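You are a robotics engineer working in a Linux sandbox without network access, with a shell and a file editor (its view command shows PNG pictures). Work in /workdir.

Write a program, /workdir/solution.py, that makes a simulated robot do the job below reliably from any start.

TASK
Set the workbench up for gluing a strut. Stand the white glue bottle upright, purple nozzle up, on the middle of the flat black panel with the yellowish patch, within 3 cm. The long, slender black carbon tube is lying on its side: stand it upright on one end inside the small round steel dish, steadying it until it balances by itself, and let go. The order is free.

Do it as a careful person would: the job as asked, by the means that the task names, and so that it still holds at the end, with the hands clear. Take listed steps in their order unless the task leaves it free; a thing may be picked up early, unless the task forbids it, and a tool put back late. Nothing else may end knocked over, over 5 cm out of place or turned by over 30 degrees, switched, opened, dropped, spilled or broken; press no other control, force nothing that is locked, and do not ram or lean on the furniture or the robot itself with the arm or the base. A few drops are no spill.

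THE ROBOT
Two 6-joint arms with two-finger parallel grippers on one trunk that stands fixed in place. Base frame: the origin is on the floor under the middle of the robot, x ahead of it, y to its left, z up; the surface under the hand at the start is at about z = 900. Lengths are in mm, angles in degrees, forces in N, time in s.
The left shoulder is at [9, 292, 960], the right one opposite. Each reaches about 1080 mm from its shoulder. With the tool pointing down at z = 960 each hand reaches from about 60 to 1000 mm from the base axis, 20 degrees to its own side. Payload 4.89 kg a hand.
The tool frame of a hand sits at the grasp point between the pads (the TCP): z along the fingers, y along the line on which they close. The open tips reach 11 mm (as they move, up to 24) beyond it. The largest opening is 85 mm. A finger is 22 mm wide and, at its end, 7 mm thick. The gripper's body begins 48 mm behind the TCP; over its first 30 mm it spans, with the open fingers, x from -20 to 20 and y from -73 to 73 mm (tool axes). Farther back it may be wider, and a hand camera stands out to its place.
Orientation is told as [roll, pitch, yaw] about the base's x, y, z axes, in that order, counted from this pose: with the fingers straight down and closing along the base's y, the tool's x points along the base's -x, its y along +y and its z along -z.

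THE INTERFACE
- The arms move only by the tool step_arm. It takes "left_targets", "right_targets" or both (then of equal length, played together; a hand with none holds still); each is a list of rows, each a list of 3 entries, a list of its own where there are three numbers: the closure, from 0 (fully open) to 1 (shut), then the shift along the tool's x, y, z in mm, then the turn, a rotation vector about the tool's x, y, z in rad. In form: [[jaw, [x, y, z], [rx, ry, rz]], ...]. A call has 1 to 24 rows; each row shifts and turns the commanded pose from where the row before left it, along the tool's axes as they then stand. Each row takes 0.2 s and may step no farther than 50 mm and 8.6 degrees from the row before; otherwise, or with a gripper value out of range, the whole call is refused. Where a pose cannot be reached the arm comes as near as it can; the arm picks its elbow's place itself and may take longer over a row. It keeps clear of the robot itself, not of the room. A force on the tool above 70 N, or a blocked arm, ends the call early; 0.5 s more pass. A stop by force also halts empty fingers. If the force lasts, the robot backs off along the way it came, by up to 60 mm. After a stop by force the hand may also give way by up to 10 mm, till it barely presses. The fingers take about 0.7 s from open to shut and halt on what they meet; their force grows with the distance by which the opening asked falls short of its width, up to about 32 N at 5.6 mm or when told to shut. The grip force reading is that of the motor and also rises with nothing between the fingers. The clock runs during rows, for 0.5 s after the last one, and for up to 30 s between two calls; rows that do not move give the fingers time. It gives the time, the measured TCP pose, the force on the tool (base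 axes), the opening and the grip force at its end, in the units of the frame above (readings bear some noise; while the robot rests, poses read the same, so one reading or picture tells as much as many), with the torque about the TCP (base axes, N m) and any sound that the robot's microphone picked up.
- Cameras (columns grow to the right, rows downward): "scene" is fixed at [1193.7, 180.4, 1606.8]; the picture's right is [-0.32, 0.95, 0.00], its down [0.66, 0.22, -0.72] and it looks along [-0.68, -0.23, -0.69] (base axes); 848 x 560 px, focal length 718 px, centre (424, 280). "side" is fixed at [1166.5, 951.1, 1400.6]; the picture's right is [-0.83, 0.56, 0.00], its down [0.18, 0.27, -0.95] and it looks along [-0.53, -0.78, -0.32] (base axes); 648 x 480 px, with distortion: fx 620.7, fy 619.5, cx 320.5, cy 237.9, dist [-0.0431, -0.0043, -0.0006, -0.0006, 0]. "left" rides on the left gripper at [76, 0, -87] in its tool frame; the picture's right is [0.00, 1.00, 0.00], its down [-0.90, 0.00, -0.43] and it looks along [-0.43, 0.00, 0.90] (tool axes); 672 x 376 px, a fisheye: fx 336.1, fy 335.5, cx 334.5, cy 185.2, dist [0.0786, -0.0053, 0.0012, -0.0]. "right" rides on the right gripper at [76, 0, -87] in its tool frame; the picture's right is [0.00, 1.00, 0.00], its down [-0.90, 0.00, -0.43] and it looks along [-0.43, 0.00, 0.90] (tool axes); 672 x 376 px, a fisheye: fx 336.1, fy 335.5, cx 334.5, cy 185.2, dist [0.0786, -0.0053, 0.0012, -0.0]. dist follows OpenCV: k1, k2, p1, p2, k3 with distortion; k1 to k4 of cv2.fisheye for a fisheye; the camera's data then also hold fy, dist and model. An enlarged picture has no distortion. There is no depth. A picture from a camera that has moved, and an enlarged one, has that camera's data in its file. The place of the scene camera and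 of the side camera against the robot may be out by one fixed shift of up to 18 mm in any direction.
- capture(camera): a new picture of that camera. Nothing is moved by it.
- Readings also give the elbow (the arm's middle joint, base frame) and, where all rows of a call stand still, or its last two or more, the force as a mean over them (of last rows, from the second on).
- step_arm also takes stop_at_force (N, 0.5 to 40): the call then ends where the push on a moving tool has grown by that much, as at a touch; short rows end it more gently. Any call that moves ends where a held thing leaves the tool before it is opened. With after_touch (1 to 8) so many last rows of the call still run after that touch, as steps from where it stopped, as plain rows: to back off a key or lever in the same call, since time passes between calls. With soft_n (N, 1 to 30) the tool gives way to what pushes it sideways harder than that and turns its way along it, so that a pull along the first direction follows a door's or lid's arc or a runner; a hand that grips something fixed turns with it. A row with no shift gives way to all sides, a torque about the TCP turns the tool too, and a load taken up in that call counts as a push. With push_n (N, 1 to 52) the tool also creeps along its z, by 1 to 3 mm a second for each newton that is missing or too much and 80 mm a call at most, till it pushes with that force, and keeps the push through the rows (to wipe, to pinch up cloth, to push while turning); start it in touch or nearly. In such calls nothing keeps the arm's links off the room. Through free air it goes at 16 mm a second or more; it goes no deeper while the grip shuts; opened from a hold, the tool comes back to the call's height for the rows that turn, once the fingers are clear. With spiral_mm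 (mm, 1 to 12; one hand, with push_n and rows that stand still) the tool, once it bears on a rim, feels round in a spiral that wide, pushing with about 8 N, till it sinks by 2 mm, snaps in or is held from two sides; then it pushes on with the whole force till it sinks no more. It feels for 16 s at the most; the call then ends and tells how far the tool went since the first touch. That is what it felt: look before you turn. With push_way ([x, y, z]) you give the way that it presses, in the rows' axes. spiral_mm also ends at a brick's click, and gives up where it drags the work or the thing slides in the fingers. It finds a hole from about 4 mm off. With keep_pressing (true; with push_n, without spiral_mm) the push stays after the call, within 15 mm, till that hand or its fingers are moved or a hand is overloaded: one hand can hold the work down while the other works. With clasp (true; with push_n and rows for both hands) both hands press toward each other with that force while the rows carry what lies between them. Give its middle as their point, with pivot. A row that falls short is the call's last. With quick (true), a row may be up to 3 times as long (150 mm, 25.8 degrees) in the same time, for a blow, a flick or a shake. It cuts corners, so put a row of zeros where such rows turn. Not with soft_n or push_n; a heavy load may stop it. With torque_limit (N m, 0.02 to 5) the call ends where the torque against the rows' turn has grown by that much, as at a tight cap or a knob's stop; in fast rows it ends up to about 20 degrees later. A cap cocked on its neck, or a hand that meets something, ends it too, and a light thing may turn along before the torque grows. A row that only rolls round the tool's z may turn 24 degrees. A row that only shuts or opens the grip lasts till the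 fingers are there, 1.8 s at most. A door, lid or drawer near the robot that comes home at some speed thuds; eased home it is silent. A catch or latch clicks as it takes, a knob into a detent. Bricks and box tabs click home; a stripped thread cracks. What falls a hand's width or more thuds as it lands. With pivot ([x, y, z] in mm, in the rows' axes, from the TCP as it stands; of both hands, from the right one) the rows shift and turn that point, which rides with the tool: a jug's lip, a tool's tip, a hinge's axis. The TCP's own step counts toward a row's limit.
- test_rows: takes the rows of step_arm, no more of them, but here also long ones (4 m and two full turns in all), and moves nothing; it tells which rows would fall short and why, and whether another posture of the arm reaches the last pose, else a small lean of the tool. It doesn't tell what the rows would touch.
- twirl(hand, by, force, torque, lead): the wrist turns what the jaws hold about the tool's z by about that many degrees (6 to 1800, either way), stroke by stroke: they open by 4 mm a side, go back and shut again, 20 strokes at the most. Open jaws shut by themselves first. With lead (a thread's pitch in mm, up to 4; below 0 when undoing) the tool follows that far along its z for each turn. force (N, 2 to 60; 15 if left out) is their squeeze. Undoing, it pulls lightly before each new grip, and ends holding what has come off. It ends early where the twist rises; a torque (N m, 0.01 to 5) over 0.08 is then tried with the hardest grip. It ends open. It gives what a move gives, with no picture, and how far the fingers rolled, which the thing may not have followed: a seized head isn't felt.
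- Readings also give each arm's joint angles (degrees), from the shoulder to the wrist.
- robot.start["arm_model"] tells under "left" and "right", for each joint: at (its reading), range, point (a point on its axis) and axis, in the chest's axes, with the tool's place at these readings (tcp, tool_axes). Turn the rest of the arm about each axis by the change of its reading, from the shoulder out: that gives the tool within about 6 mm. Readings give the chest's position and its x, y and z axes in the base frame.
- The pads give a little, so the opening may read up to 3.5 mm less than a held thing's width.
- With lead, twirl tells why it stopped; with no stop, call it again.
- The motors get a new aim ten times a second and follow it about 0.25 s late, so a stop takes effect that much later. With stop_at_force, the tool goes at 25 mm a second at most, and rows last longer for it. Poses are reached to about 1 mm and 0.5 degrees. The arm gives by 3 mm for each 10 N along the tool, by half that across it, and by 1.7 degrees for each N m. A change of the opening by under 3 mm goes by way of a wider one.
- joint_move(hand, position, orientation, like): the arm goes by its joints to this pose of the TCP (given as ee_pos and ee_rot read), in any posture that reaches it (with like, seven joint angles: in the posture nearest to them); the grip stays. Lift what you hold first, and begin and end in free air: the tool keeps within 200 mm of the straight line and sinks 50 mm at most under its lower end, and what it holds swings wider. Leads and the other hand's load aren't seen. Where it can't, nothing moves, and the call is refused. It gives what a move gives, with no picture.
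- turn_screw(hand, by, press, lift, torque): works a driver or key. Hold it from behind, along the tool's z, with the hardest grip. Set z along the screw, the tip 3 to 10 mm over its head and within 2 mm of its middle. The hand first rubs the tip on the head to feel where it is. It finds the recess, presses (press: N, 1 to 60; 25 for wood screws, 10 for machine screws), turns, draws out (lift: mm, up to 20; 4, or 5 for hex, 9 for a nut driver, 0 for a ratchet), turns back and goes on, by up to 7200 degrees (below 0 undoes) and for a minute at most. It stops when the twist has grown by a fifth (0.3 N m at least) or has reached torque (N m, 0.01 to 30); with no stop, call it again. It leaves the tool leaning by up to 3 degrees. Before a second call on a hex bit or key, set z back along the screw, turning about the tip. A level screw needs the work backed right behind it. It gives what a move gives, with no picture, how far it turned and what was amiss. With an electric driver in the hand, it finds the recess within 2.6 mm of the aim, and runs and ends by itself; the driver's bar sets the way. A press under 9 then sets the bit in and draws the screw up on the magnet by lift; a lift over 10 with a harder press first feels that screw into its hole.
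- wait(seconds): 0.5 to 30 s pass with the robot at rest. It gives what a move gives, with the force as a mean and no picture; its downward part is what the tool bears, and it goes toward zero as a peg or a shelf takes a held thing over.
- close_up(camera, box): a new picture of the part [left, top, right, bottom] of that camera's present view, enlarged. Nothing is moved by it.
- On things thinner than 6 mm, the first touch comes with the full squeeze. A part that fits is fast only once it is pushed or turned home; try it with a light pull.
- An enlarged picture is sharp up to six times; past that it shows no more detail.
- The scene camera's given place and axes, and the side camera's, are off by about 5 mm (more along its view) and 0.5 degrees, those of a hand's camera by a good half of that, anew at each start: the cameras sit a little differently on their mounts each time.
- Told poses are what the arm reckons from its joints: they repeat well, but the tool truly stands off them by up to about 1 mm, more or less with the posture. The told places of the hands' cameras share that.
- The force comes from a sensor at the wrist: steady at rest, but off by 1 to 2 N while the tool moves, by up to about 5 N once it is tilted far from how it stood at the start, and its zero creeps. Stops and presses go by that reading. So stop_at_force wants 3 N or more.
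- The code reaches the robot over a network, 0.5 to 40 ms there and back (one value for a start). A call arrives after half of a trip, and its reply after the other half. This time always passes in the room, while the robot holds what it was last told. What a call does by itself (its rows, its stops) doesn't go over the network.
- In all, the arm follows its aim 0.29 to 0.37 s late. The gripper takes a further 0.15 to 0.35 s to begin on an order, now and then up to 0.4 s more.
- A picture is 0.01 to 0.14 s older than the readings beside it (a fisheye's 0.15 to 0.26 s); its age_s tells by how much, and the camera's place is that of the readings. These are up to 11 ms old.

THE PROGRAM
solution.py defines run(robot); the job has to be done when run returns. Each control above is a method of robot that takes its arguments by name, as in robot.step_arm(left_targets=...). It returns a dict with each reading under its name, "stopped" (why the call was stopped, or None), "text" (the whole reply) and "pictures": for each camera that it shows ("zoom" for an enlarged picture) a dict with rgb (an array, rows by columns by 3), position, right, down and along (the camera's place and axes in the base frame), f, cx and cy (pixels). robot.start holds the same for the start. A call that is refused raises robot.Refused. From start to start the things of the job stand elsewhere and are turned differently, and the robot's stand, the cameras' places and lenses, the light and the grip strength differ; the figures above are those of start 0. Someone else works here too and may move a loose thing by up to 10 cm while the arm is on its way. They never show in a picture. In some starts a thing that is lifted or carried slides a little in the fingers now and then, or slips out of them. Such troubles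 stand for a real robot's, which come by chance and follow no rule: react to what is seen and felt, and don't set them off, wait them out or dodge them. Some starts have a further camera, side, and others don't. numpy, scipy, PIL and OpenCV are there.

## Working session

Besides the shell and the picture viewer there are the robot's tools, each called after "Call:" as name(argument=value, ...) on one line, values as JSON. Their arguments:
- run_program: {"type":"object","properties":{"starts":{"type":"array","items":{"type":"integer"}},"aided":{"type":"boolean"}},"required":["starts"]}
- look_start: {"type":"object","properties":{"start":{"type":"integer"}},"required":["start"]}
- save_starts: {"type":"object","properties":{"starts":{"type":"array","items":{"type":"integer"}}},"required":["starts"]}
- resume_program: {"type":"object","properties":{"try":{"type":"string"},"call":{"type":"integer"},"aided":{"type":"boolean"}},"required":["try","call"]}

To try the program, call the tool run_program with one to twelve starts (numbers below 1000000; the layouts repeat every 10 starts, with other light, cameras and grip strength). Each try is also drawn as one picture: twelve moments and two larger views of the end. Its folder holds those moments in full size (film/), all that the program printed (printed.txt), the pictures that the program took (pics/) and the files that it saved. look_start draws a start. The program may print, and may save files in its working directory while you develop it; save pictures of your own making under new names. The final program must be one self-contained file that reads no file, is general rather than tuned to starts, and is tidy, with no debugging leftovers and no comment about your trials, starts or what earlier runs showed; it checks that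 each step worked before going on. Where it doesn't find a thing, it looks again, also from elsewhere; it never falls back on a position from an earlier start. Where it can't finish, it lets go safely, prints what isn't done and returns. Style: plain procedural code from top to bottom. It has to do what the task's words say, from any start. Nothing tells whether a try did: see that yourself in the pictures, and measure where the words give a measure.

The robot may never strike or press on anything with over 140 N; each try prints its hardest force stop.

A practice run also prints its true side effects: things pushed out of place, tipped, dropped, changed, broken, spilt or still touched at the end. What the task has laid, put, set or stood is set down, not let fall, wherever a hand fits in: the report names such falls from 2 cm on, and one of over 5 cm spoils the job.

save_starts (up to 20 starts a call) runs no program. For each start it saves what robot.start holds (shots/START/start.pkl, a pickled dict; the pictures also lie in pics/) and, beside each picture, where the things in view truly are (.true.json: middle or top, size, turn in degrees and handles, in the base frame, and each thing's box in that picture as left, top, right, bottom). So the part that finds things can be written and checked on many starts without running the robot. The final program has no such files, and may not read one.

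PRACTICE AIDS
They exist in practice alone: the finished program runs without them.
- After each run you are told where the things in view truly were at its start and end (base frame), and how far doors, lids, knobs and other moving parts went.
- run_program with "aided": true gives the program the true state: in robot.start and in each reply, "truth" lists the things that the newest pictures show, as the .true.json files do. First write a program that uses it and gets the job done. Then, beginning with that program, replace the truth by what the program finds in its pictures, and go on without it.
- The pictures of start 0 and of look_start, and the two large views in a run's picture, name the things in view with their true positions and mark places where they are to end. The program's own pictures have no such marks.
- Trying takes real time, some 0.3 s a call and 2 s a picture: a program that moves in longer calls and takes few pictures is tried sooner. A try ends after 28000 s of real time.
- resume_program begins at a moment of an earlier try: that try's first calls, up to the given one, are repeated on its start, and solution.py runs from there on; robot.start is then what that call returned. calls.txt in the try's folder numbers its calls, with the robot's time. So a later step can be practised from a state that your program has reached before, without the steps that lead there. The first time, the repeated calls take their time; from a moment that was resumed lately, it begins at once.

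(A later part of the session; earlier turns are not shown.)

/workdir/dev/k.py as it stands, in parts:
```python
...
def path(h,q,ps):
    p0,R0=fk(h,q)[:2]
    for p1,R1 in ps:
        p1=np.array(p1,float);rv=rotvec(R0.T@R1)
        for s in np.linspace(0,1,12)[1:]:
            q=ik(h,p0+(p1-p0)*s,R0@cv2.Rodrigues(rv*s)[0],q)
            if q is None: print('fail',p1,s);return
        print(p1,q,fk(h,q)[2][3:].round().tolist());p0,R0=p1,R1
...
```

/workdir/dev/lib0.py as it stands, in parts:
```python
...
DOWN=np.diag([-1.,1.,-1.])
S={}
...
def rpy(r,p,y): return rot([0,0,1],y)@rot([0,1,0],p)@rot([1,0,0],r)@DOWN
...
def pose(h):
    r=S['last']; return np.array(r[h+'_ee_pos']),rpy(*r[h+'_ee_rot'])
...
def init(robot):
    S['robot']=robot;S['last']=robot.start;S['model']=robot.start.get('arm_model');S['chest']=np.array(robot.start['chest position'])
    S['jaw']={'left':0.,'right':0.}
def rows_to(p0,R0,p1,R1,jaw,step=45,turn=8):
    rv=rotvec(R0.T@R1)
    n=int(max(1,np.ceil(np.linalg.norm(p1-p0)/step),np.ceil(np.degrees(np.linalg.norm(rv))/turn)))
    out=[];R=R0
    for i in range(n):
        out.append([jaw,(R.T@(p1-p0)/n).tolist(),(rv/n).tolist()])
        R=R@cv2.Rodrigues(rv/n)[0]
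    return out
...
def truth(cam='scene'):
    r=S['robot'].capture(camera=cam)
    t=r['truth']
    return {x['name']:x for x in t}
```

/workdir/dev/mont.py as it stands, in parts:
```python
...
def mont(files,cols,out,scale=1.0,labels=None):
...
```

Call:
run_program(starts=[1], aided=true)

```text
start 1: the program ran to its end; ended at 61 s after 61 calls; force stops 0; side effects: none; picture: runs/004_start1/film.png
truly, at the start (base frame, mm): glue bottle middle [625.0, -384.0, 987.0], turned -39.0 degrees; carbon panel middle [638.0, 274.0, 902.0], turned 38.0 degrees; carbon tube middle [603.0, -100.0, 911.0], turned -90.0 degrees; steel dish middle [740.0, -70.0, 921.0], turned -90.0 degrees
truly, at the end (base frame, mm): glue bottle middle [628.0, -386.0, 987.0], turned -39.0 degrees; carbon panel middle [638.0, 274.0, 902.0], turned 38.0 degrees; carbon tube middle [603.0, -100.0, 911.0], turned -90.0 degrees; steel dish middle [740.0, -70.0, 921.0], turned -90.0 degrees; clamped circuit board middle [870.0, -340.0, 909.0], turned -90.0 degrees; shrink sleeve middle [830.0, -533.0, 904.0], slid to -0.0 (shut -12.0, open 76.0); short red lead middle [870.0, -303.0, 916.0], turned -90.0 degrees; spliced lead middle [835.0, -565.0, 904.0], turned -81.0 degrees; outer jig screw middle [866.0, -186.0, 924.0], turned to 0.0 degrees (shut 0.0, open 612.0); carbon motor plate middle [870.0, -150.0, 921.0], turned -97.0 degrees; assembly jig middle [870.0, -150.0, 910.0], turned -97.0 degrees; near jig screw middle [874.0, -114.0, 924.0], turned to 0.0 degrees (shut 0.0, open 612.0); brushless motor middle [870.0, 40.0, 923.0], turned -90.0 degrees; soldering iron middle [992.0, -250.0, 938.0], turned 180.0 degrees; iron rest top [1025.0,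 -250.0, 930.0], turned -90.0 degrees
truly, parts that move: shrink sleeve slides from -12 (shut) to 76 (open) mm: -0 at the start, -0 to -0 on the way, -0 at the end; outer jig screw turns from 0 (shut) to 612 (open) degrees: 0 at the start, 0 to 0 on the way, 0 at the end; near jig screw turns from 0 (shut) to 612 (open) degrees: 0 at the start, 0 to 0 on the way, 0 at the end
33.2
right move [ 625. -386. 1052.] err [-1.  -0.2 -6.9] 0.1 F [0.4, 0.3, 0.4] M [-0.05, 0.06, 0.02] w 59.6 t 34.1 []
right grip 1.0 29.3 30.3 [0.0, 0.6, 0.8] [-0.09, 0.01, 0.02] 36.3
right move [ 625. -386. 1064.] err [0.5 0.9 0. ] 0.0 F [0.1, 0.5, -2.6] M [-0.09, 0.0, -0.02] w 29.3 t 37.9 []
   z 1052 {'name': 'glue bottle', 'centre': [626.0, -385.0, 1007.0], 'size': [66.0, 42.0, 175.0], 'yaw': -39.0, 'tilt': 0, 'foot_top_z': [919.0, 1094.0]}
right move [ 625. -386. 1052.] err [0.1 0.4 0.5] 0.0 F [0.2, 0.1, -2.2] M [-0.03, 0.05, 0.02] w 29.3 t 39.4 []
right grip 0.3 59.6 0.1 [0.0, -0.4, 0.3] [0.04, 0.01, 0.0] 40.7
right move [ 626. -385. 1047.] err [-0.2 -0.1  0. ] 0.1 F [0.0, 0.2, 0.8] M [-0.03, 0.0, 0.01] w 59.6 t 41.6 []
right grip 1.0 29.3 30.7 [-0.3, 0.3, 0.4] [-0.04, -0.03, 0.0] 43.1
right move [ 626. -385. 1059.] err [-0.2 -0.2 -0.6] 0.0 F [0.2, 0.2, -2.9] M [-0.04, 0.02, -0.01] w 29.3 t 44.5 []
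   z 1047 {'name': 'glue bottle', 'centre': [626.0, -385.0, 999.0], 'size': [66.0, 42.0, 175.0], 'yaw': -39.0, 'tilt': 0, 'foot_top_z': [912.0, 1087.0]}
right move [ 626. -385. 1047.] err [-0.2 -0.2  0.3] 0.0 F [0.3, -0.2, -3.0] M [0.02, 0.04, 0.01] w 29.3 t 45.8 []
right grip 0.3 59.6 0.1 [-0.3, 0.8, 0.3] [-0.12, -0.04, 0.0] 47.1
right move [ 627. -385. 1042.] err [-0.1  0.3  0.1] 0.1 F [0.1, 0.6, 0.2] M [-0.1, 0.01, 0.02] w 59.6 t 48.0 []
right grip 1.0 29.3 30.7 [0.1, -0.2, 0.2] [0.01, 0.05, 0.02] 49.5
right move [ 627. -385. 1054.] err [-0.3  0.2 -0.6] 0.0 F [-0.5, 0.3, -3.2] M [-0.05, -0.07, -0.01] w 29.3 t 50.7 []
   z 1042 {'name': 'glue bottle', 'centre': [627.0, -385.0, 999.0], 'size': [66.0, 42.0, 175.0], 'yaw': -39.0, 'tilt': 0, 'foot_top_z': [911.0, 1086.0]}
right move [ 627. -385. 1042.] err [ 0.8 -0.9  0.3] 0.0 F [0.2, -0.2, -1.1] M [0.01, 0.04, 0.01] w 29.3 t 52.0 []
right grip 0.3 59.6 0.1 [0.2, 0.1, 0.2] [-0.02, 0.02, 0.0] 53.3
right move [ 628. -386. 1037.] err [-0.4  0.6  0.2] 0.32 F [0.1, 0.3, 0.0] M [-0.03, 0.02, 0.0] w 59.6 t 54.2 []
right grip 1.0 31.2 30.7 [-0.2, 0.3, 0.3] [-0.01, 0.01, 0.01] 55.7
right move [ 628. -386. 1049.] err [0.4 0.5 0.9] 0.1 F [0.1, 0.0, 0.6] M [0.01, 0.01, -0.01] w 31.2 t 56.9 []
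   z 1037 {'name': 'glue bottle', 'centre': [628.0, -386.0, 987.0], 'size': [66.0, 42.0, 175.0], 'yaw': -39.0, 'tilt': 0, 'foot_top_z': [900.0, 1075.0]}
right move [ 628. -386. 1037.] err [ 0.1  0.1 12.7] 0.36 F [-1.3, 1.4, 27.4] M [0.02, 0.09, -0.01] w 29.3 t 58.4 []
right grip 0.3 59.6 0.0 [-0.1, -0.1, 0.0] [0.01, 0.0, 0.0] 60.8
```

```bash
cd /workdir; cut -c1-170 runs/004_start1/printed.txt | head -34; p=runs/004_start1/pics; ls $p | head -14
```

```text
right move [ 625. -384. 1150.] err [-0.4  0.  -0.3] 0.28 F [0.5, 0.0, 0.1] M [-0.02, 0.08, 0.0] w 85.3 t 1.8 []
left move [ 520  -60 1060] err [-0.5 -0.3  0.1] 0.2 F [-1.5, -0.2, 0.0] M [0.03, -0.06, 0.19] w 85.3 t 5.2 []
right move [ 625. -384. 1080.] err [0.2 0.4 0.1] 0.28 F [0.4, 0.5, 0.4] M [-0.07, 0.05, 0.02] w 85.3 t 6.3 []
right grip 1.0 14.0 31.2 [0.1, 0.6, 0.1] [-0.03, -0.05, 0.02] 8.4
right move [ 625. -384. 1092.] err [ 0.3 -0.5  0.2] 0.1 F [-0.2, -0.2, -2.5] M [0.02, -0.02, -0.02] w 14.0 t 9.6 []
   z 1080 {'name': 'glue bottle', 'centre': [625.0, -385.0, 999.0], 'size': [66.0, 42.0, 175.0], 'yaw': -39.0, 'tilt': 0, 'foot_top_z': [912.0, 1087.0]}
right move [ 625. -384. 1080.] err [-0.3  0.4  0.3] 0.0 F [-0.5, 0.5, -0.6] M [-0.1, -0.04, 0.01] w 14.0 t 11.1 []
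right grip 0.3 60.1 0.0 [0.0, 0.1, 0.5] [-0.02, -0.02, 0.02] 12.6
right move [ 624. -384. 1070.] err [-0.1  0.   0.4] 0.3 F [0.3, 0.1, 0.3] M [-0.02, 0.04, 0.01] w 60.1 t 13.5 []
right grip 1.0 29.3 30.8 [0.0, 0.4, 0.8] [-0.05, 0.0, 0.0] 15.0
right move [ 624. -384. 1082.] err [-0.1 -0.2 -0.3] 0.0 F [0.0, 0.4, -3.0] M [-0.05, 0.0, -0.01] w 29.3 t 16.2 []
   z 1070 {'name': 'glue bottle', 'centre': [624.0, -384.0, 999.0], 'size': [66.0, 42.0, 175.0], 'yaw': -39.0, 'tilt': 0, 'foot_top_z': [911.0, 1086.0]}
right move [ 624. -384. 1070.] err [ 0.2 -0.2  0.4] 0.0 F [-0.2, 0.3, -2.6] M [-0.05, -0.03, 0.02] w 29.3 t 17.5 []
right grip 0.3 59.2 0.0 [0.1, 0.4, 0.1] [-0.06, 0.01, 0.02] 19.0
right move [ 625. -385. 1062.] err [-0.4 -0.1 -0.2] 0.3 F [0.8, 0.1, 0.9] M [-0.01, 0.12, 0.02] w 59.2 t 19.9 []
right grip 1.0 29.3 31.0 [0.5, 0.4, 0.3] [-0.09, 0.02, 0.02] 21.4
right move [ 625. -385. 1074.] err [ 0.1 -0.6 -0.5] 0.1 F [0.0, 0.7, -2.2] M [-0.1, 0.02, -0.01] w 29.3 t 22.8 []
   z 1062 {'name': 'glue bottle', 'centre': [625.0, -385.0, 991.0], 'size': [66.0, 42.0, 175.0], 'yaw': -39.0, 'tilt': 0, 'foot_top_z': [903.0, 1078.0]}
right move [ 625. -385. 1062.] err [ 0.  -0.1  8.1] 0.22 F [-0.3, -1.3, 14.9] M [-0.06, 0.11, 0.03] w 29.3 t 24.1 []
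right grip 0.3 59.2 0.1 [0.2, 0.0, 0.2] [-0.02, 0.04, 0.0] 26.0
right move [ 625. -385. 1057.] err [-0.2  0.9 -7.2] 0.51 F [0.2, 0.3, 0.5] M [-0.05, 0.02, 0.01] w 59.2 t 26.9 []
right grip 1.0 29.3 30.2 [0.1, -0.3, 0.4] [-0.02, 0.03, 0.01] 28.4
right move [ 625. -385. 1069.] err [ 0.6  0.  -0.6] 0.1 F [0.1, -0.5, -2.9] M [0.06, 0.02, -0.01] w 29.3 t 30.1 []
   z 1057 {'name': 'glue bottle', 'centre': [625.0, -385.0, 991.0], 'size': [66.0, 42.0, 175.0], 'yaw': -39.0, 'tilt': 0, 'foot_top_z': [904.0, 1079.0]}
right move [ 625. -385. 1057.] err [0.1 0.  7.5] 0.28 F [-1.6, -0.4, 14.1] M [0.08, 0.13, 0.01] w 29.3 t 31.3 []
right grip 0.3 59.6 0.1 [-0.1, 0.0, 0.0] [-0.01, -0.01, 0.0] 33.2
right move [ 625. -386. 1052.] err [-1.  -0.2 -6.9] 0.1 F [0.4, 0.3, 0.4] M [-0.05, 0.06, 0.02] w 59.6 t 34.1 []
right grip 1.0 29.3 30.3 [0.0, 0.6, 0.8] [-0.09, 0.01, 0.02] 36.3
right move [ 625. -386. 1064.] err [0.5 0.9 0. ] 0.0 F [0.1, 0.5, -2.6] M [-0.09, 0.0, -0.02] w 29.3 t 37.9 []
   z 1052 {'name': 'glue bottle', 'centre': [626.0, -385.0, 1007.0], 'size': [66.0, 42.0, 175.0], 'yaw': -39.0, 'tilt': 0, 'foot_top_z': [919.0, 1094.0]}
right move [ 625. -386. 1052.] err [0.1 0.4 0.5] 0.0 F [0.2, 0.1, -2.2] M [-0.03, 0.05, 0.02] w 29.3 t 39.4 []
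right grip 0.3 59.6 0.1 [0.0, -0.4, 0.3] [0.04, 0.01, 0.0] 40.7
right move [ 626. -385. 1047.] err [-0.2 -0.1  0. ] 0.1 F [0.0, 0.2, 0.8] M [-0.03, 0.0, 0.01] w 59.6 t 41.6 []
right grip 1.0 29.3 30.7 [-0.3, 0.3, 0.4] [-0.04, -0.03, 0.0] 43.1
000_left.json
000_left.png
000_right.json
000_right.png
000_scene.json
000_scene.png
000_side.json
000_side.png
001_scene.json
001_scene.png
005_left.json
005_left.png
006_zoom.json
006_zoom.png
```

```bash
cd /workdir; cat > dev/vis0.py <<'E'
import numpy as np, cv2, json, pickle, glob
def load(f):
    d=json.load(open(f.replace('.png','.json')))
    d={k:(np.array(v) if isinstance(v,list) else v) for k,v in d.items()}
    d['rgb']=cv2.imread(f)[:,:,::-1].copy();return d
def project(pic,P):
    d=np.asarray(P,float)-pic['position']
    x,y,z=d@pic['right'],d@pic['down'],d@pic['along']
    r=np.hypot(x,y)+1e-9;k=pic.get('dist')
    if pic.get('model')=='fisheye':
        t=np.arctan2(r,z);s=t*(1+k[0]*t**2+k[1]*t**4+k[2]*t**6+k[3]*t**8)/r
    else:
        s=1/np.maximum(z,1e-3)
        if k is not None:
            q=np.minimum((r*s)**2,1.5);s=s*(1+k[0]*q+k[1]*q*q)
    return np.stack([pic['cx']+pic['f']*x*s,pic['cy']+pic.get('fy',pic['f'])*y*s],-1)
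def ortho(pic,z,x0=350,x1=1000,y0=-750,y1=750,s=2):
    X,Y=np.meshgrid(np.arange(x0,x1,s),np.arange(y0,y1,s),indexing='ij')
    uv=project(pic,np.stack([X,Y,np.full(X.shape,z)],-1)).astype(np.float32)
    return cv2.remap(pic['rgb'],uv[...,0],uv[...,1],cv2.INTER_LINEAR)
E
python3 - <<'E'
import sys;sys.path.insert(0,'dev')
from vis0 import *;from mont import mont
ims=[]
for i in range(10):
    o=ortho(load(f'shots/{i+10}/pics/000_scene.png'),900)[:,:,::-1].copy()
    for x in range(400,1000,100): cv2.putText(o,str(x),(0,(x-350)//2+4),0,0.4,(0,0,255),1);cv2.line(o,(30,(x-350)//2),(750,(x-350)//2),(0,0,255),1)
    ims.append(o)
mont(ims,2,'dev/m1.png',0.9)
p=load('runs/004_start1/pics/006_zoom.png')
for z in range(900,1090,10):
    u,v=project(p,[625,-384,z]);cv2.line(p['rgb'],(int(u)-5,int(v)),(int(u)+5,int(v)),(255,0,0),1);cv2.putText(p['rgb'],str(z),(int(u)+70,int(v)+3),0,0.3,(255,0,0),1)
mont([p['rgb'][:,:,::-1],'runs/004_start1/pics/005_left.png'],2,'dev/m2.png',1.3)
E
```

```text
(no output)
```

View /workdir/dev/m1.png

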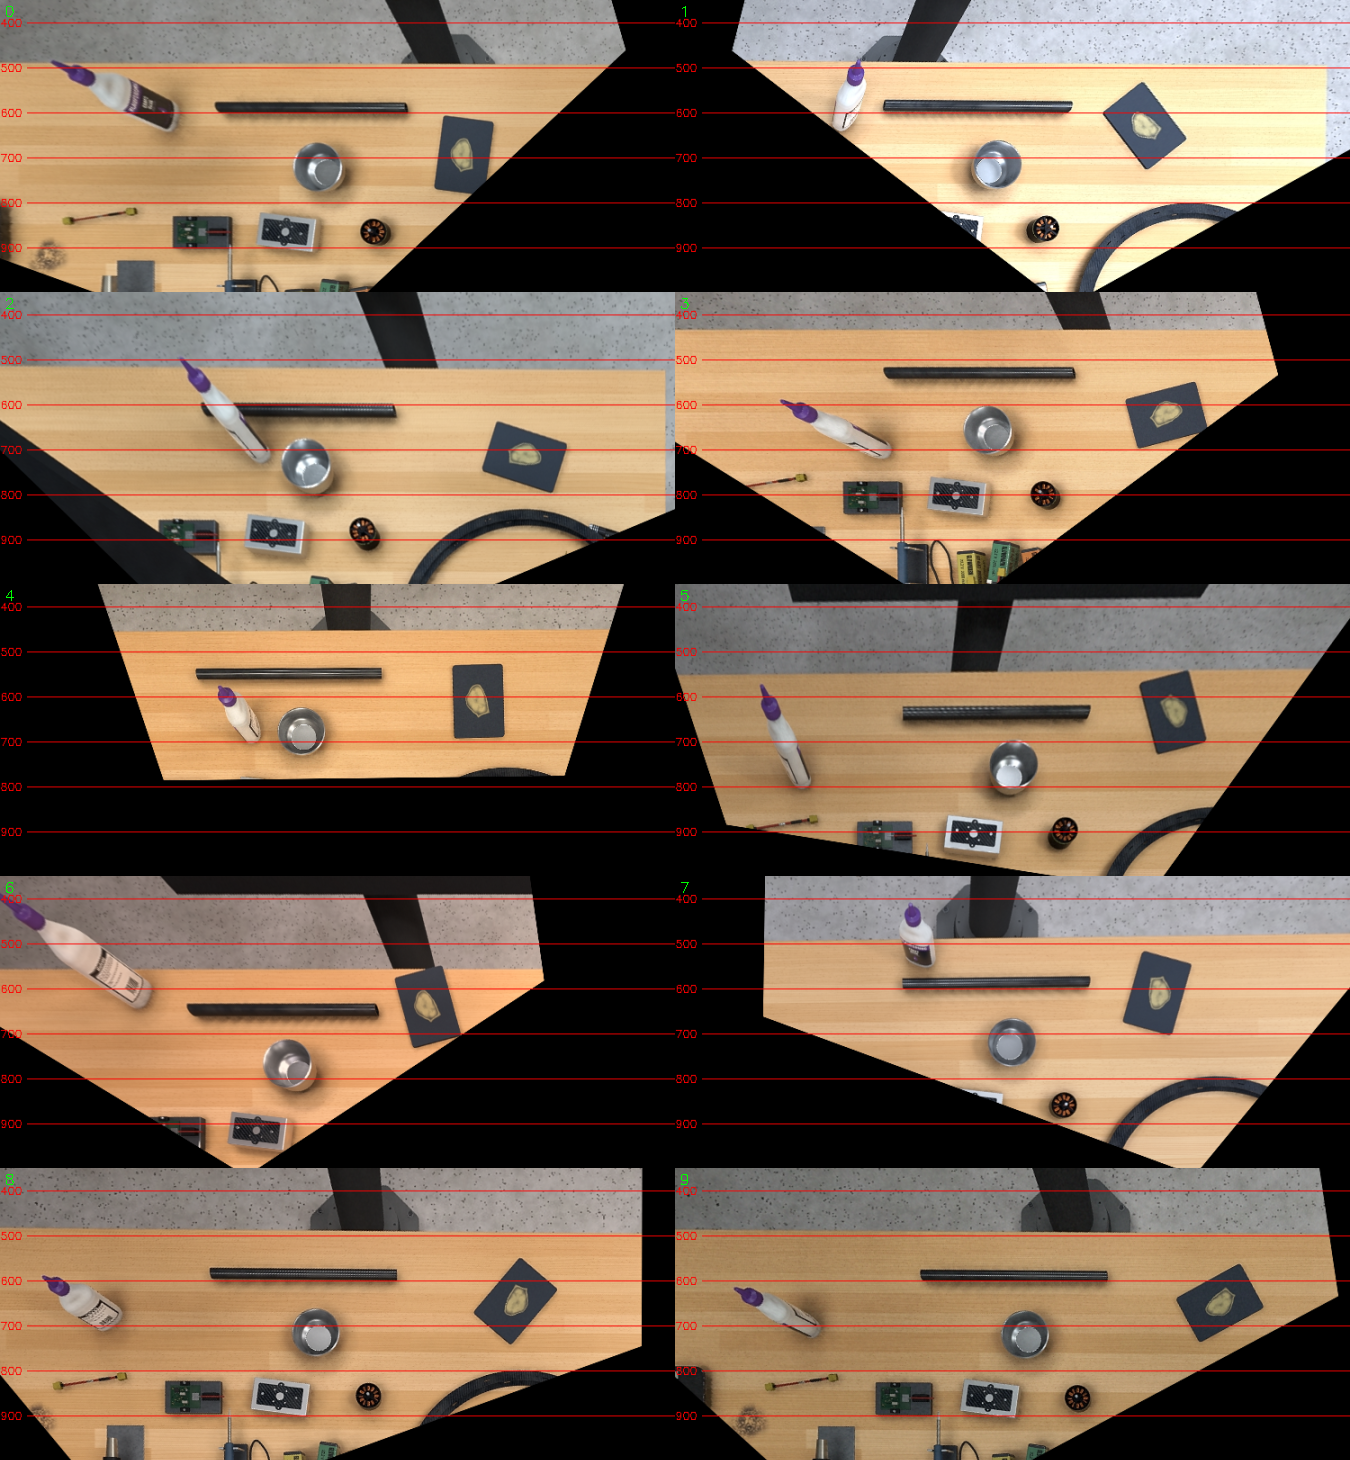

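View /workdir/dev/m2.png

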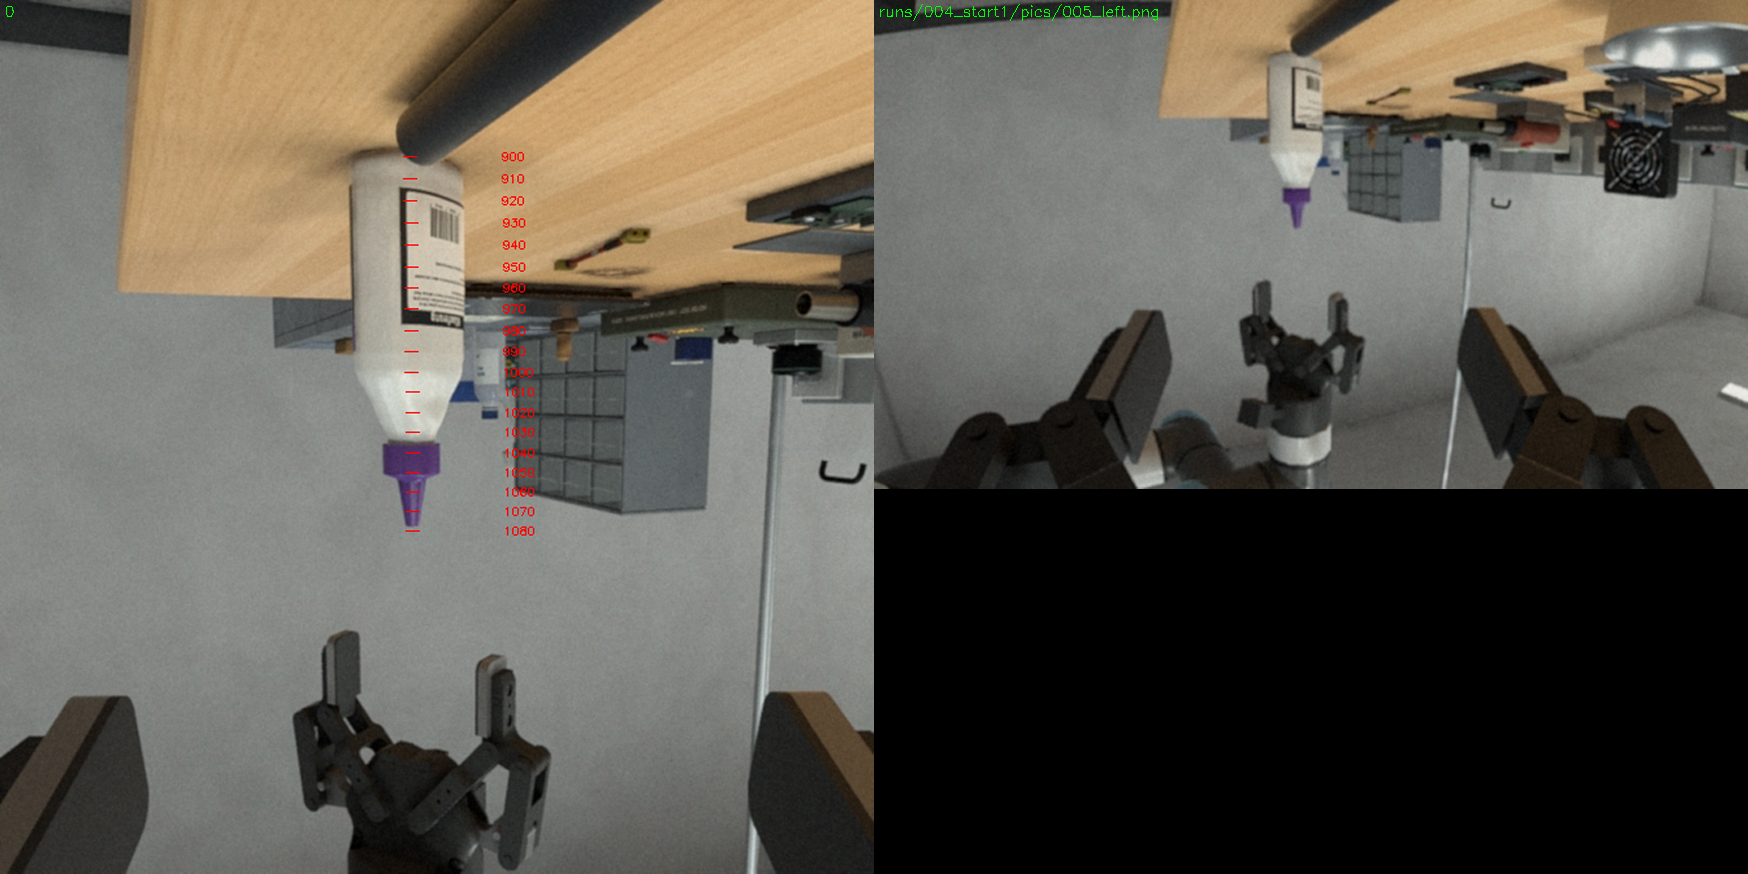

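```bash
cd /workdir; cat > dev/e3.py <<'E'
V=[0]
_move=move;_grip=grip
def move(h,p,R=None,step=45,turn=8,**kw):
    p0,R0=pose(h)
    if R is None:R=R0
    return send(h,rows_to(p0,R0,np.array(p,float),R,S['jaw'][h],step,turn),**kw)
def grip(h,j,n=1):
    S['jaw'][h]=j
    return send(h,[[j,[0,0,0],[0,0,0]]]*n)
def send(h,rows,**kw):
    for i in range(0,len(rows),24):
        r=S['robot'].step_arm(**{h+'_targets':rows[i:i+24]},**kw);S['last']=r
        if r['stopped']:
            if 'as was asked' not in r['stopped']: print('STOP',r['stopped'][:90])
            break
    return r
def log(h,name,tag):
    r=S['last'];t=truth(h).get(name) or truth().get(name);p,R=pose(h)
    if t is None: print(tag,'unseen');return False
    print(tag,r['time_s'],'w',r[h+'_grip_width'],'rel',(np.array(t['centre'])-p).round().astype(int).tolist(),'tilt',t['tilt'],t['foot_top_z'])
    return r[h+'_grip_width']>8
def carry(h,goal,yaw,lean):
    for k in range(3):
        b=truth()['glue bottle']
        if b['tilt']>10: print('bottle lies',b);return False
        B=np.array(b['centre']);R=rpy(0,-lean,yaw)
        move(h,[B[0],B[1],1130],R);move(h,[B[0],B[1],1050],R,step=25);grip(h,1.)
        move(h,[B[0],B[1],1120],R,step=15)
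        ok=log(h,'glue bottle','lift')
        for s in (.5,1):
            if not ok:break
            move(h,np.r_[B[:2]+(goal-B[:2])*s,1120],R,step=20)
            ok=log(h,'glue bottle','carry')
        if ok:
            move(h,np.r_[goal,1095],R,step=10)
            move(h,np.r_[goal,1035],R,step=2,stop_at_force=3)
            ok=log(h,'glue bottle','set')
        grip(h,0.)
        move(h,pose(h)[0]+[0,0,50])
        if ok:return True
def run(robot):
    init(robot)
    T=truth();T0=T
    D=np.array(T['steel dish']['centre']);U=np.array(T['carbon tube']['centre'])
    move('left',[450,450,1250])
    if not carry('right',np.array([U[0]+65,D[1]+115]),25,20):return
    move('right',[450,-350,1250],DOWN)
    T=truth()
    if not carry('left',np.array(T['carbon panel']['centre'][:2]),-20,15):return
    move('left',[450,450,1250],DOWN)
    h='right'
    for k in range(2):
        T=truth();t=T['carbon tube'];U=np.array(t['centre']);yaw=t['yaw']%180
        R=rpy(0,0,yaw)
        move(h,[U[0],U[1],1130],R);grip(h,.4);move(h,[U[0],U[1],935],R,step=30)
        move(h,[U[0],U[1],910],step=1.5,stop_at_force=4)
        move(h,pose(h)[0]+[0,0,4]);grip(h,1.)
        move(h,[U[0],U[1],1000],step=15)
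        ok=log(h,'carbon tube','tlift')
        D=np.array(truth()['steel dish']['centre'])
        Rf=rpy(0,-90,45);G=D-Rf[:,2]*13
        for p,R in (([U[0],U[1],1130],R),([U[0],U[1],1170],rpy(0,-45,70)),([U[0],U[1],1190],Rf),([G[0],G[1],1180],Rf),([G[0],G[1],1135],Rf)):
            if not ok:break
            move(h,p,R,step=20,turn=5);ok=log(h,'carbon tube','tcarry')
        if ok:
            move(h,[G[0],G[1],1080],step=1,stop_at_force=3);log(h,'carbon tube','tset')
            grip(h,.68,3);grip(h,0,3)
            move(h,pose(h)[0]-Rf[:,2]*100,step=20)
            break
        grip(h,0)
    T=truth()
    for n in ('carbon tube','steel dish','carbon panel','glue bottle'):print(n,T0[n]['centre'],T[n]['centre'],T[n]['tilt'])
E
cat dev/lib0.py dev/e3.py > solution.py
```

```text
(no output)
```

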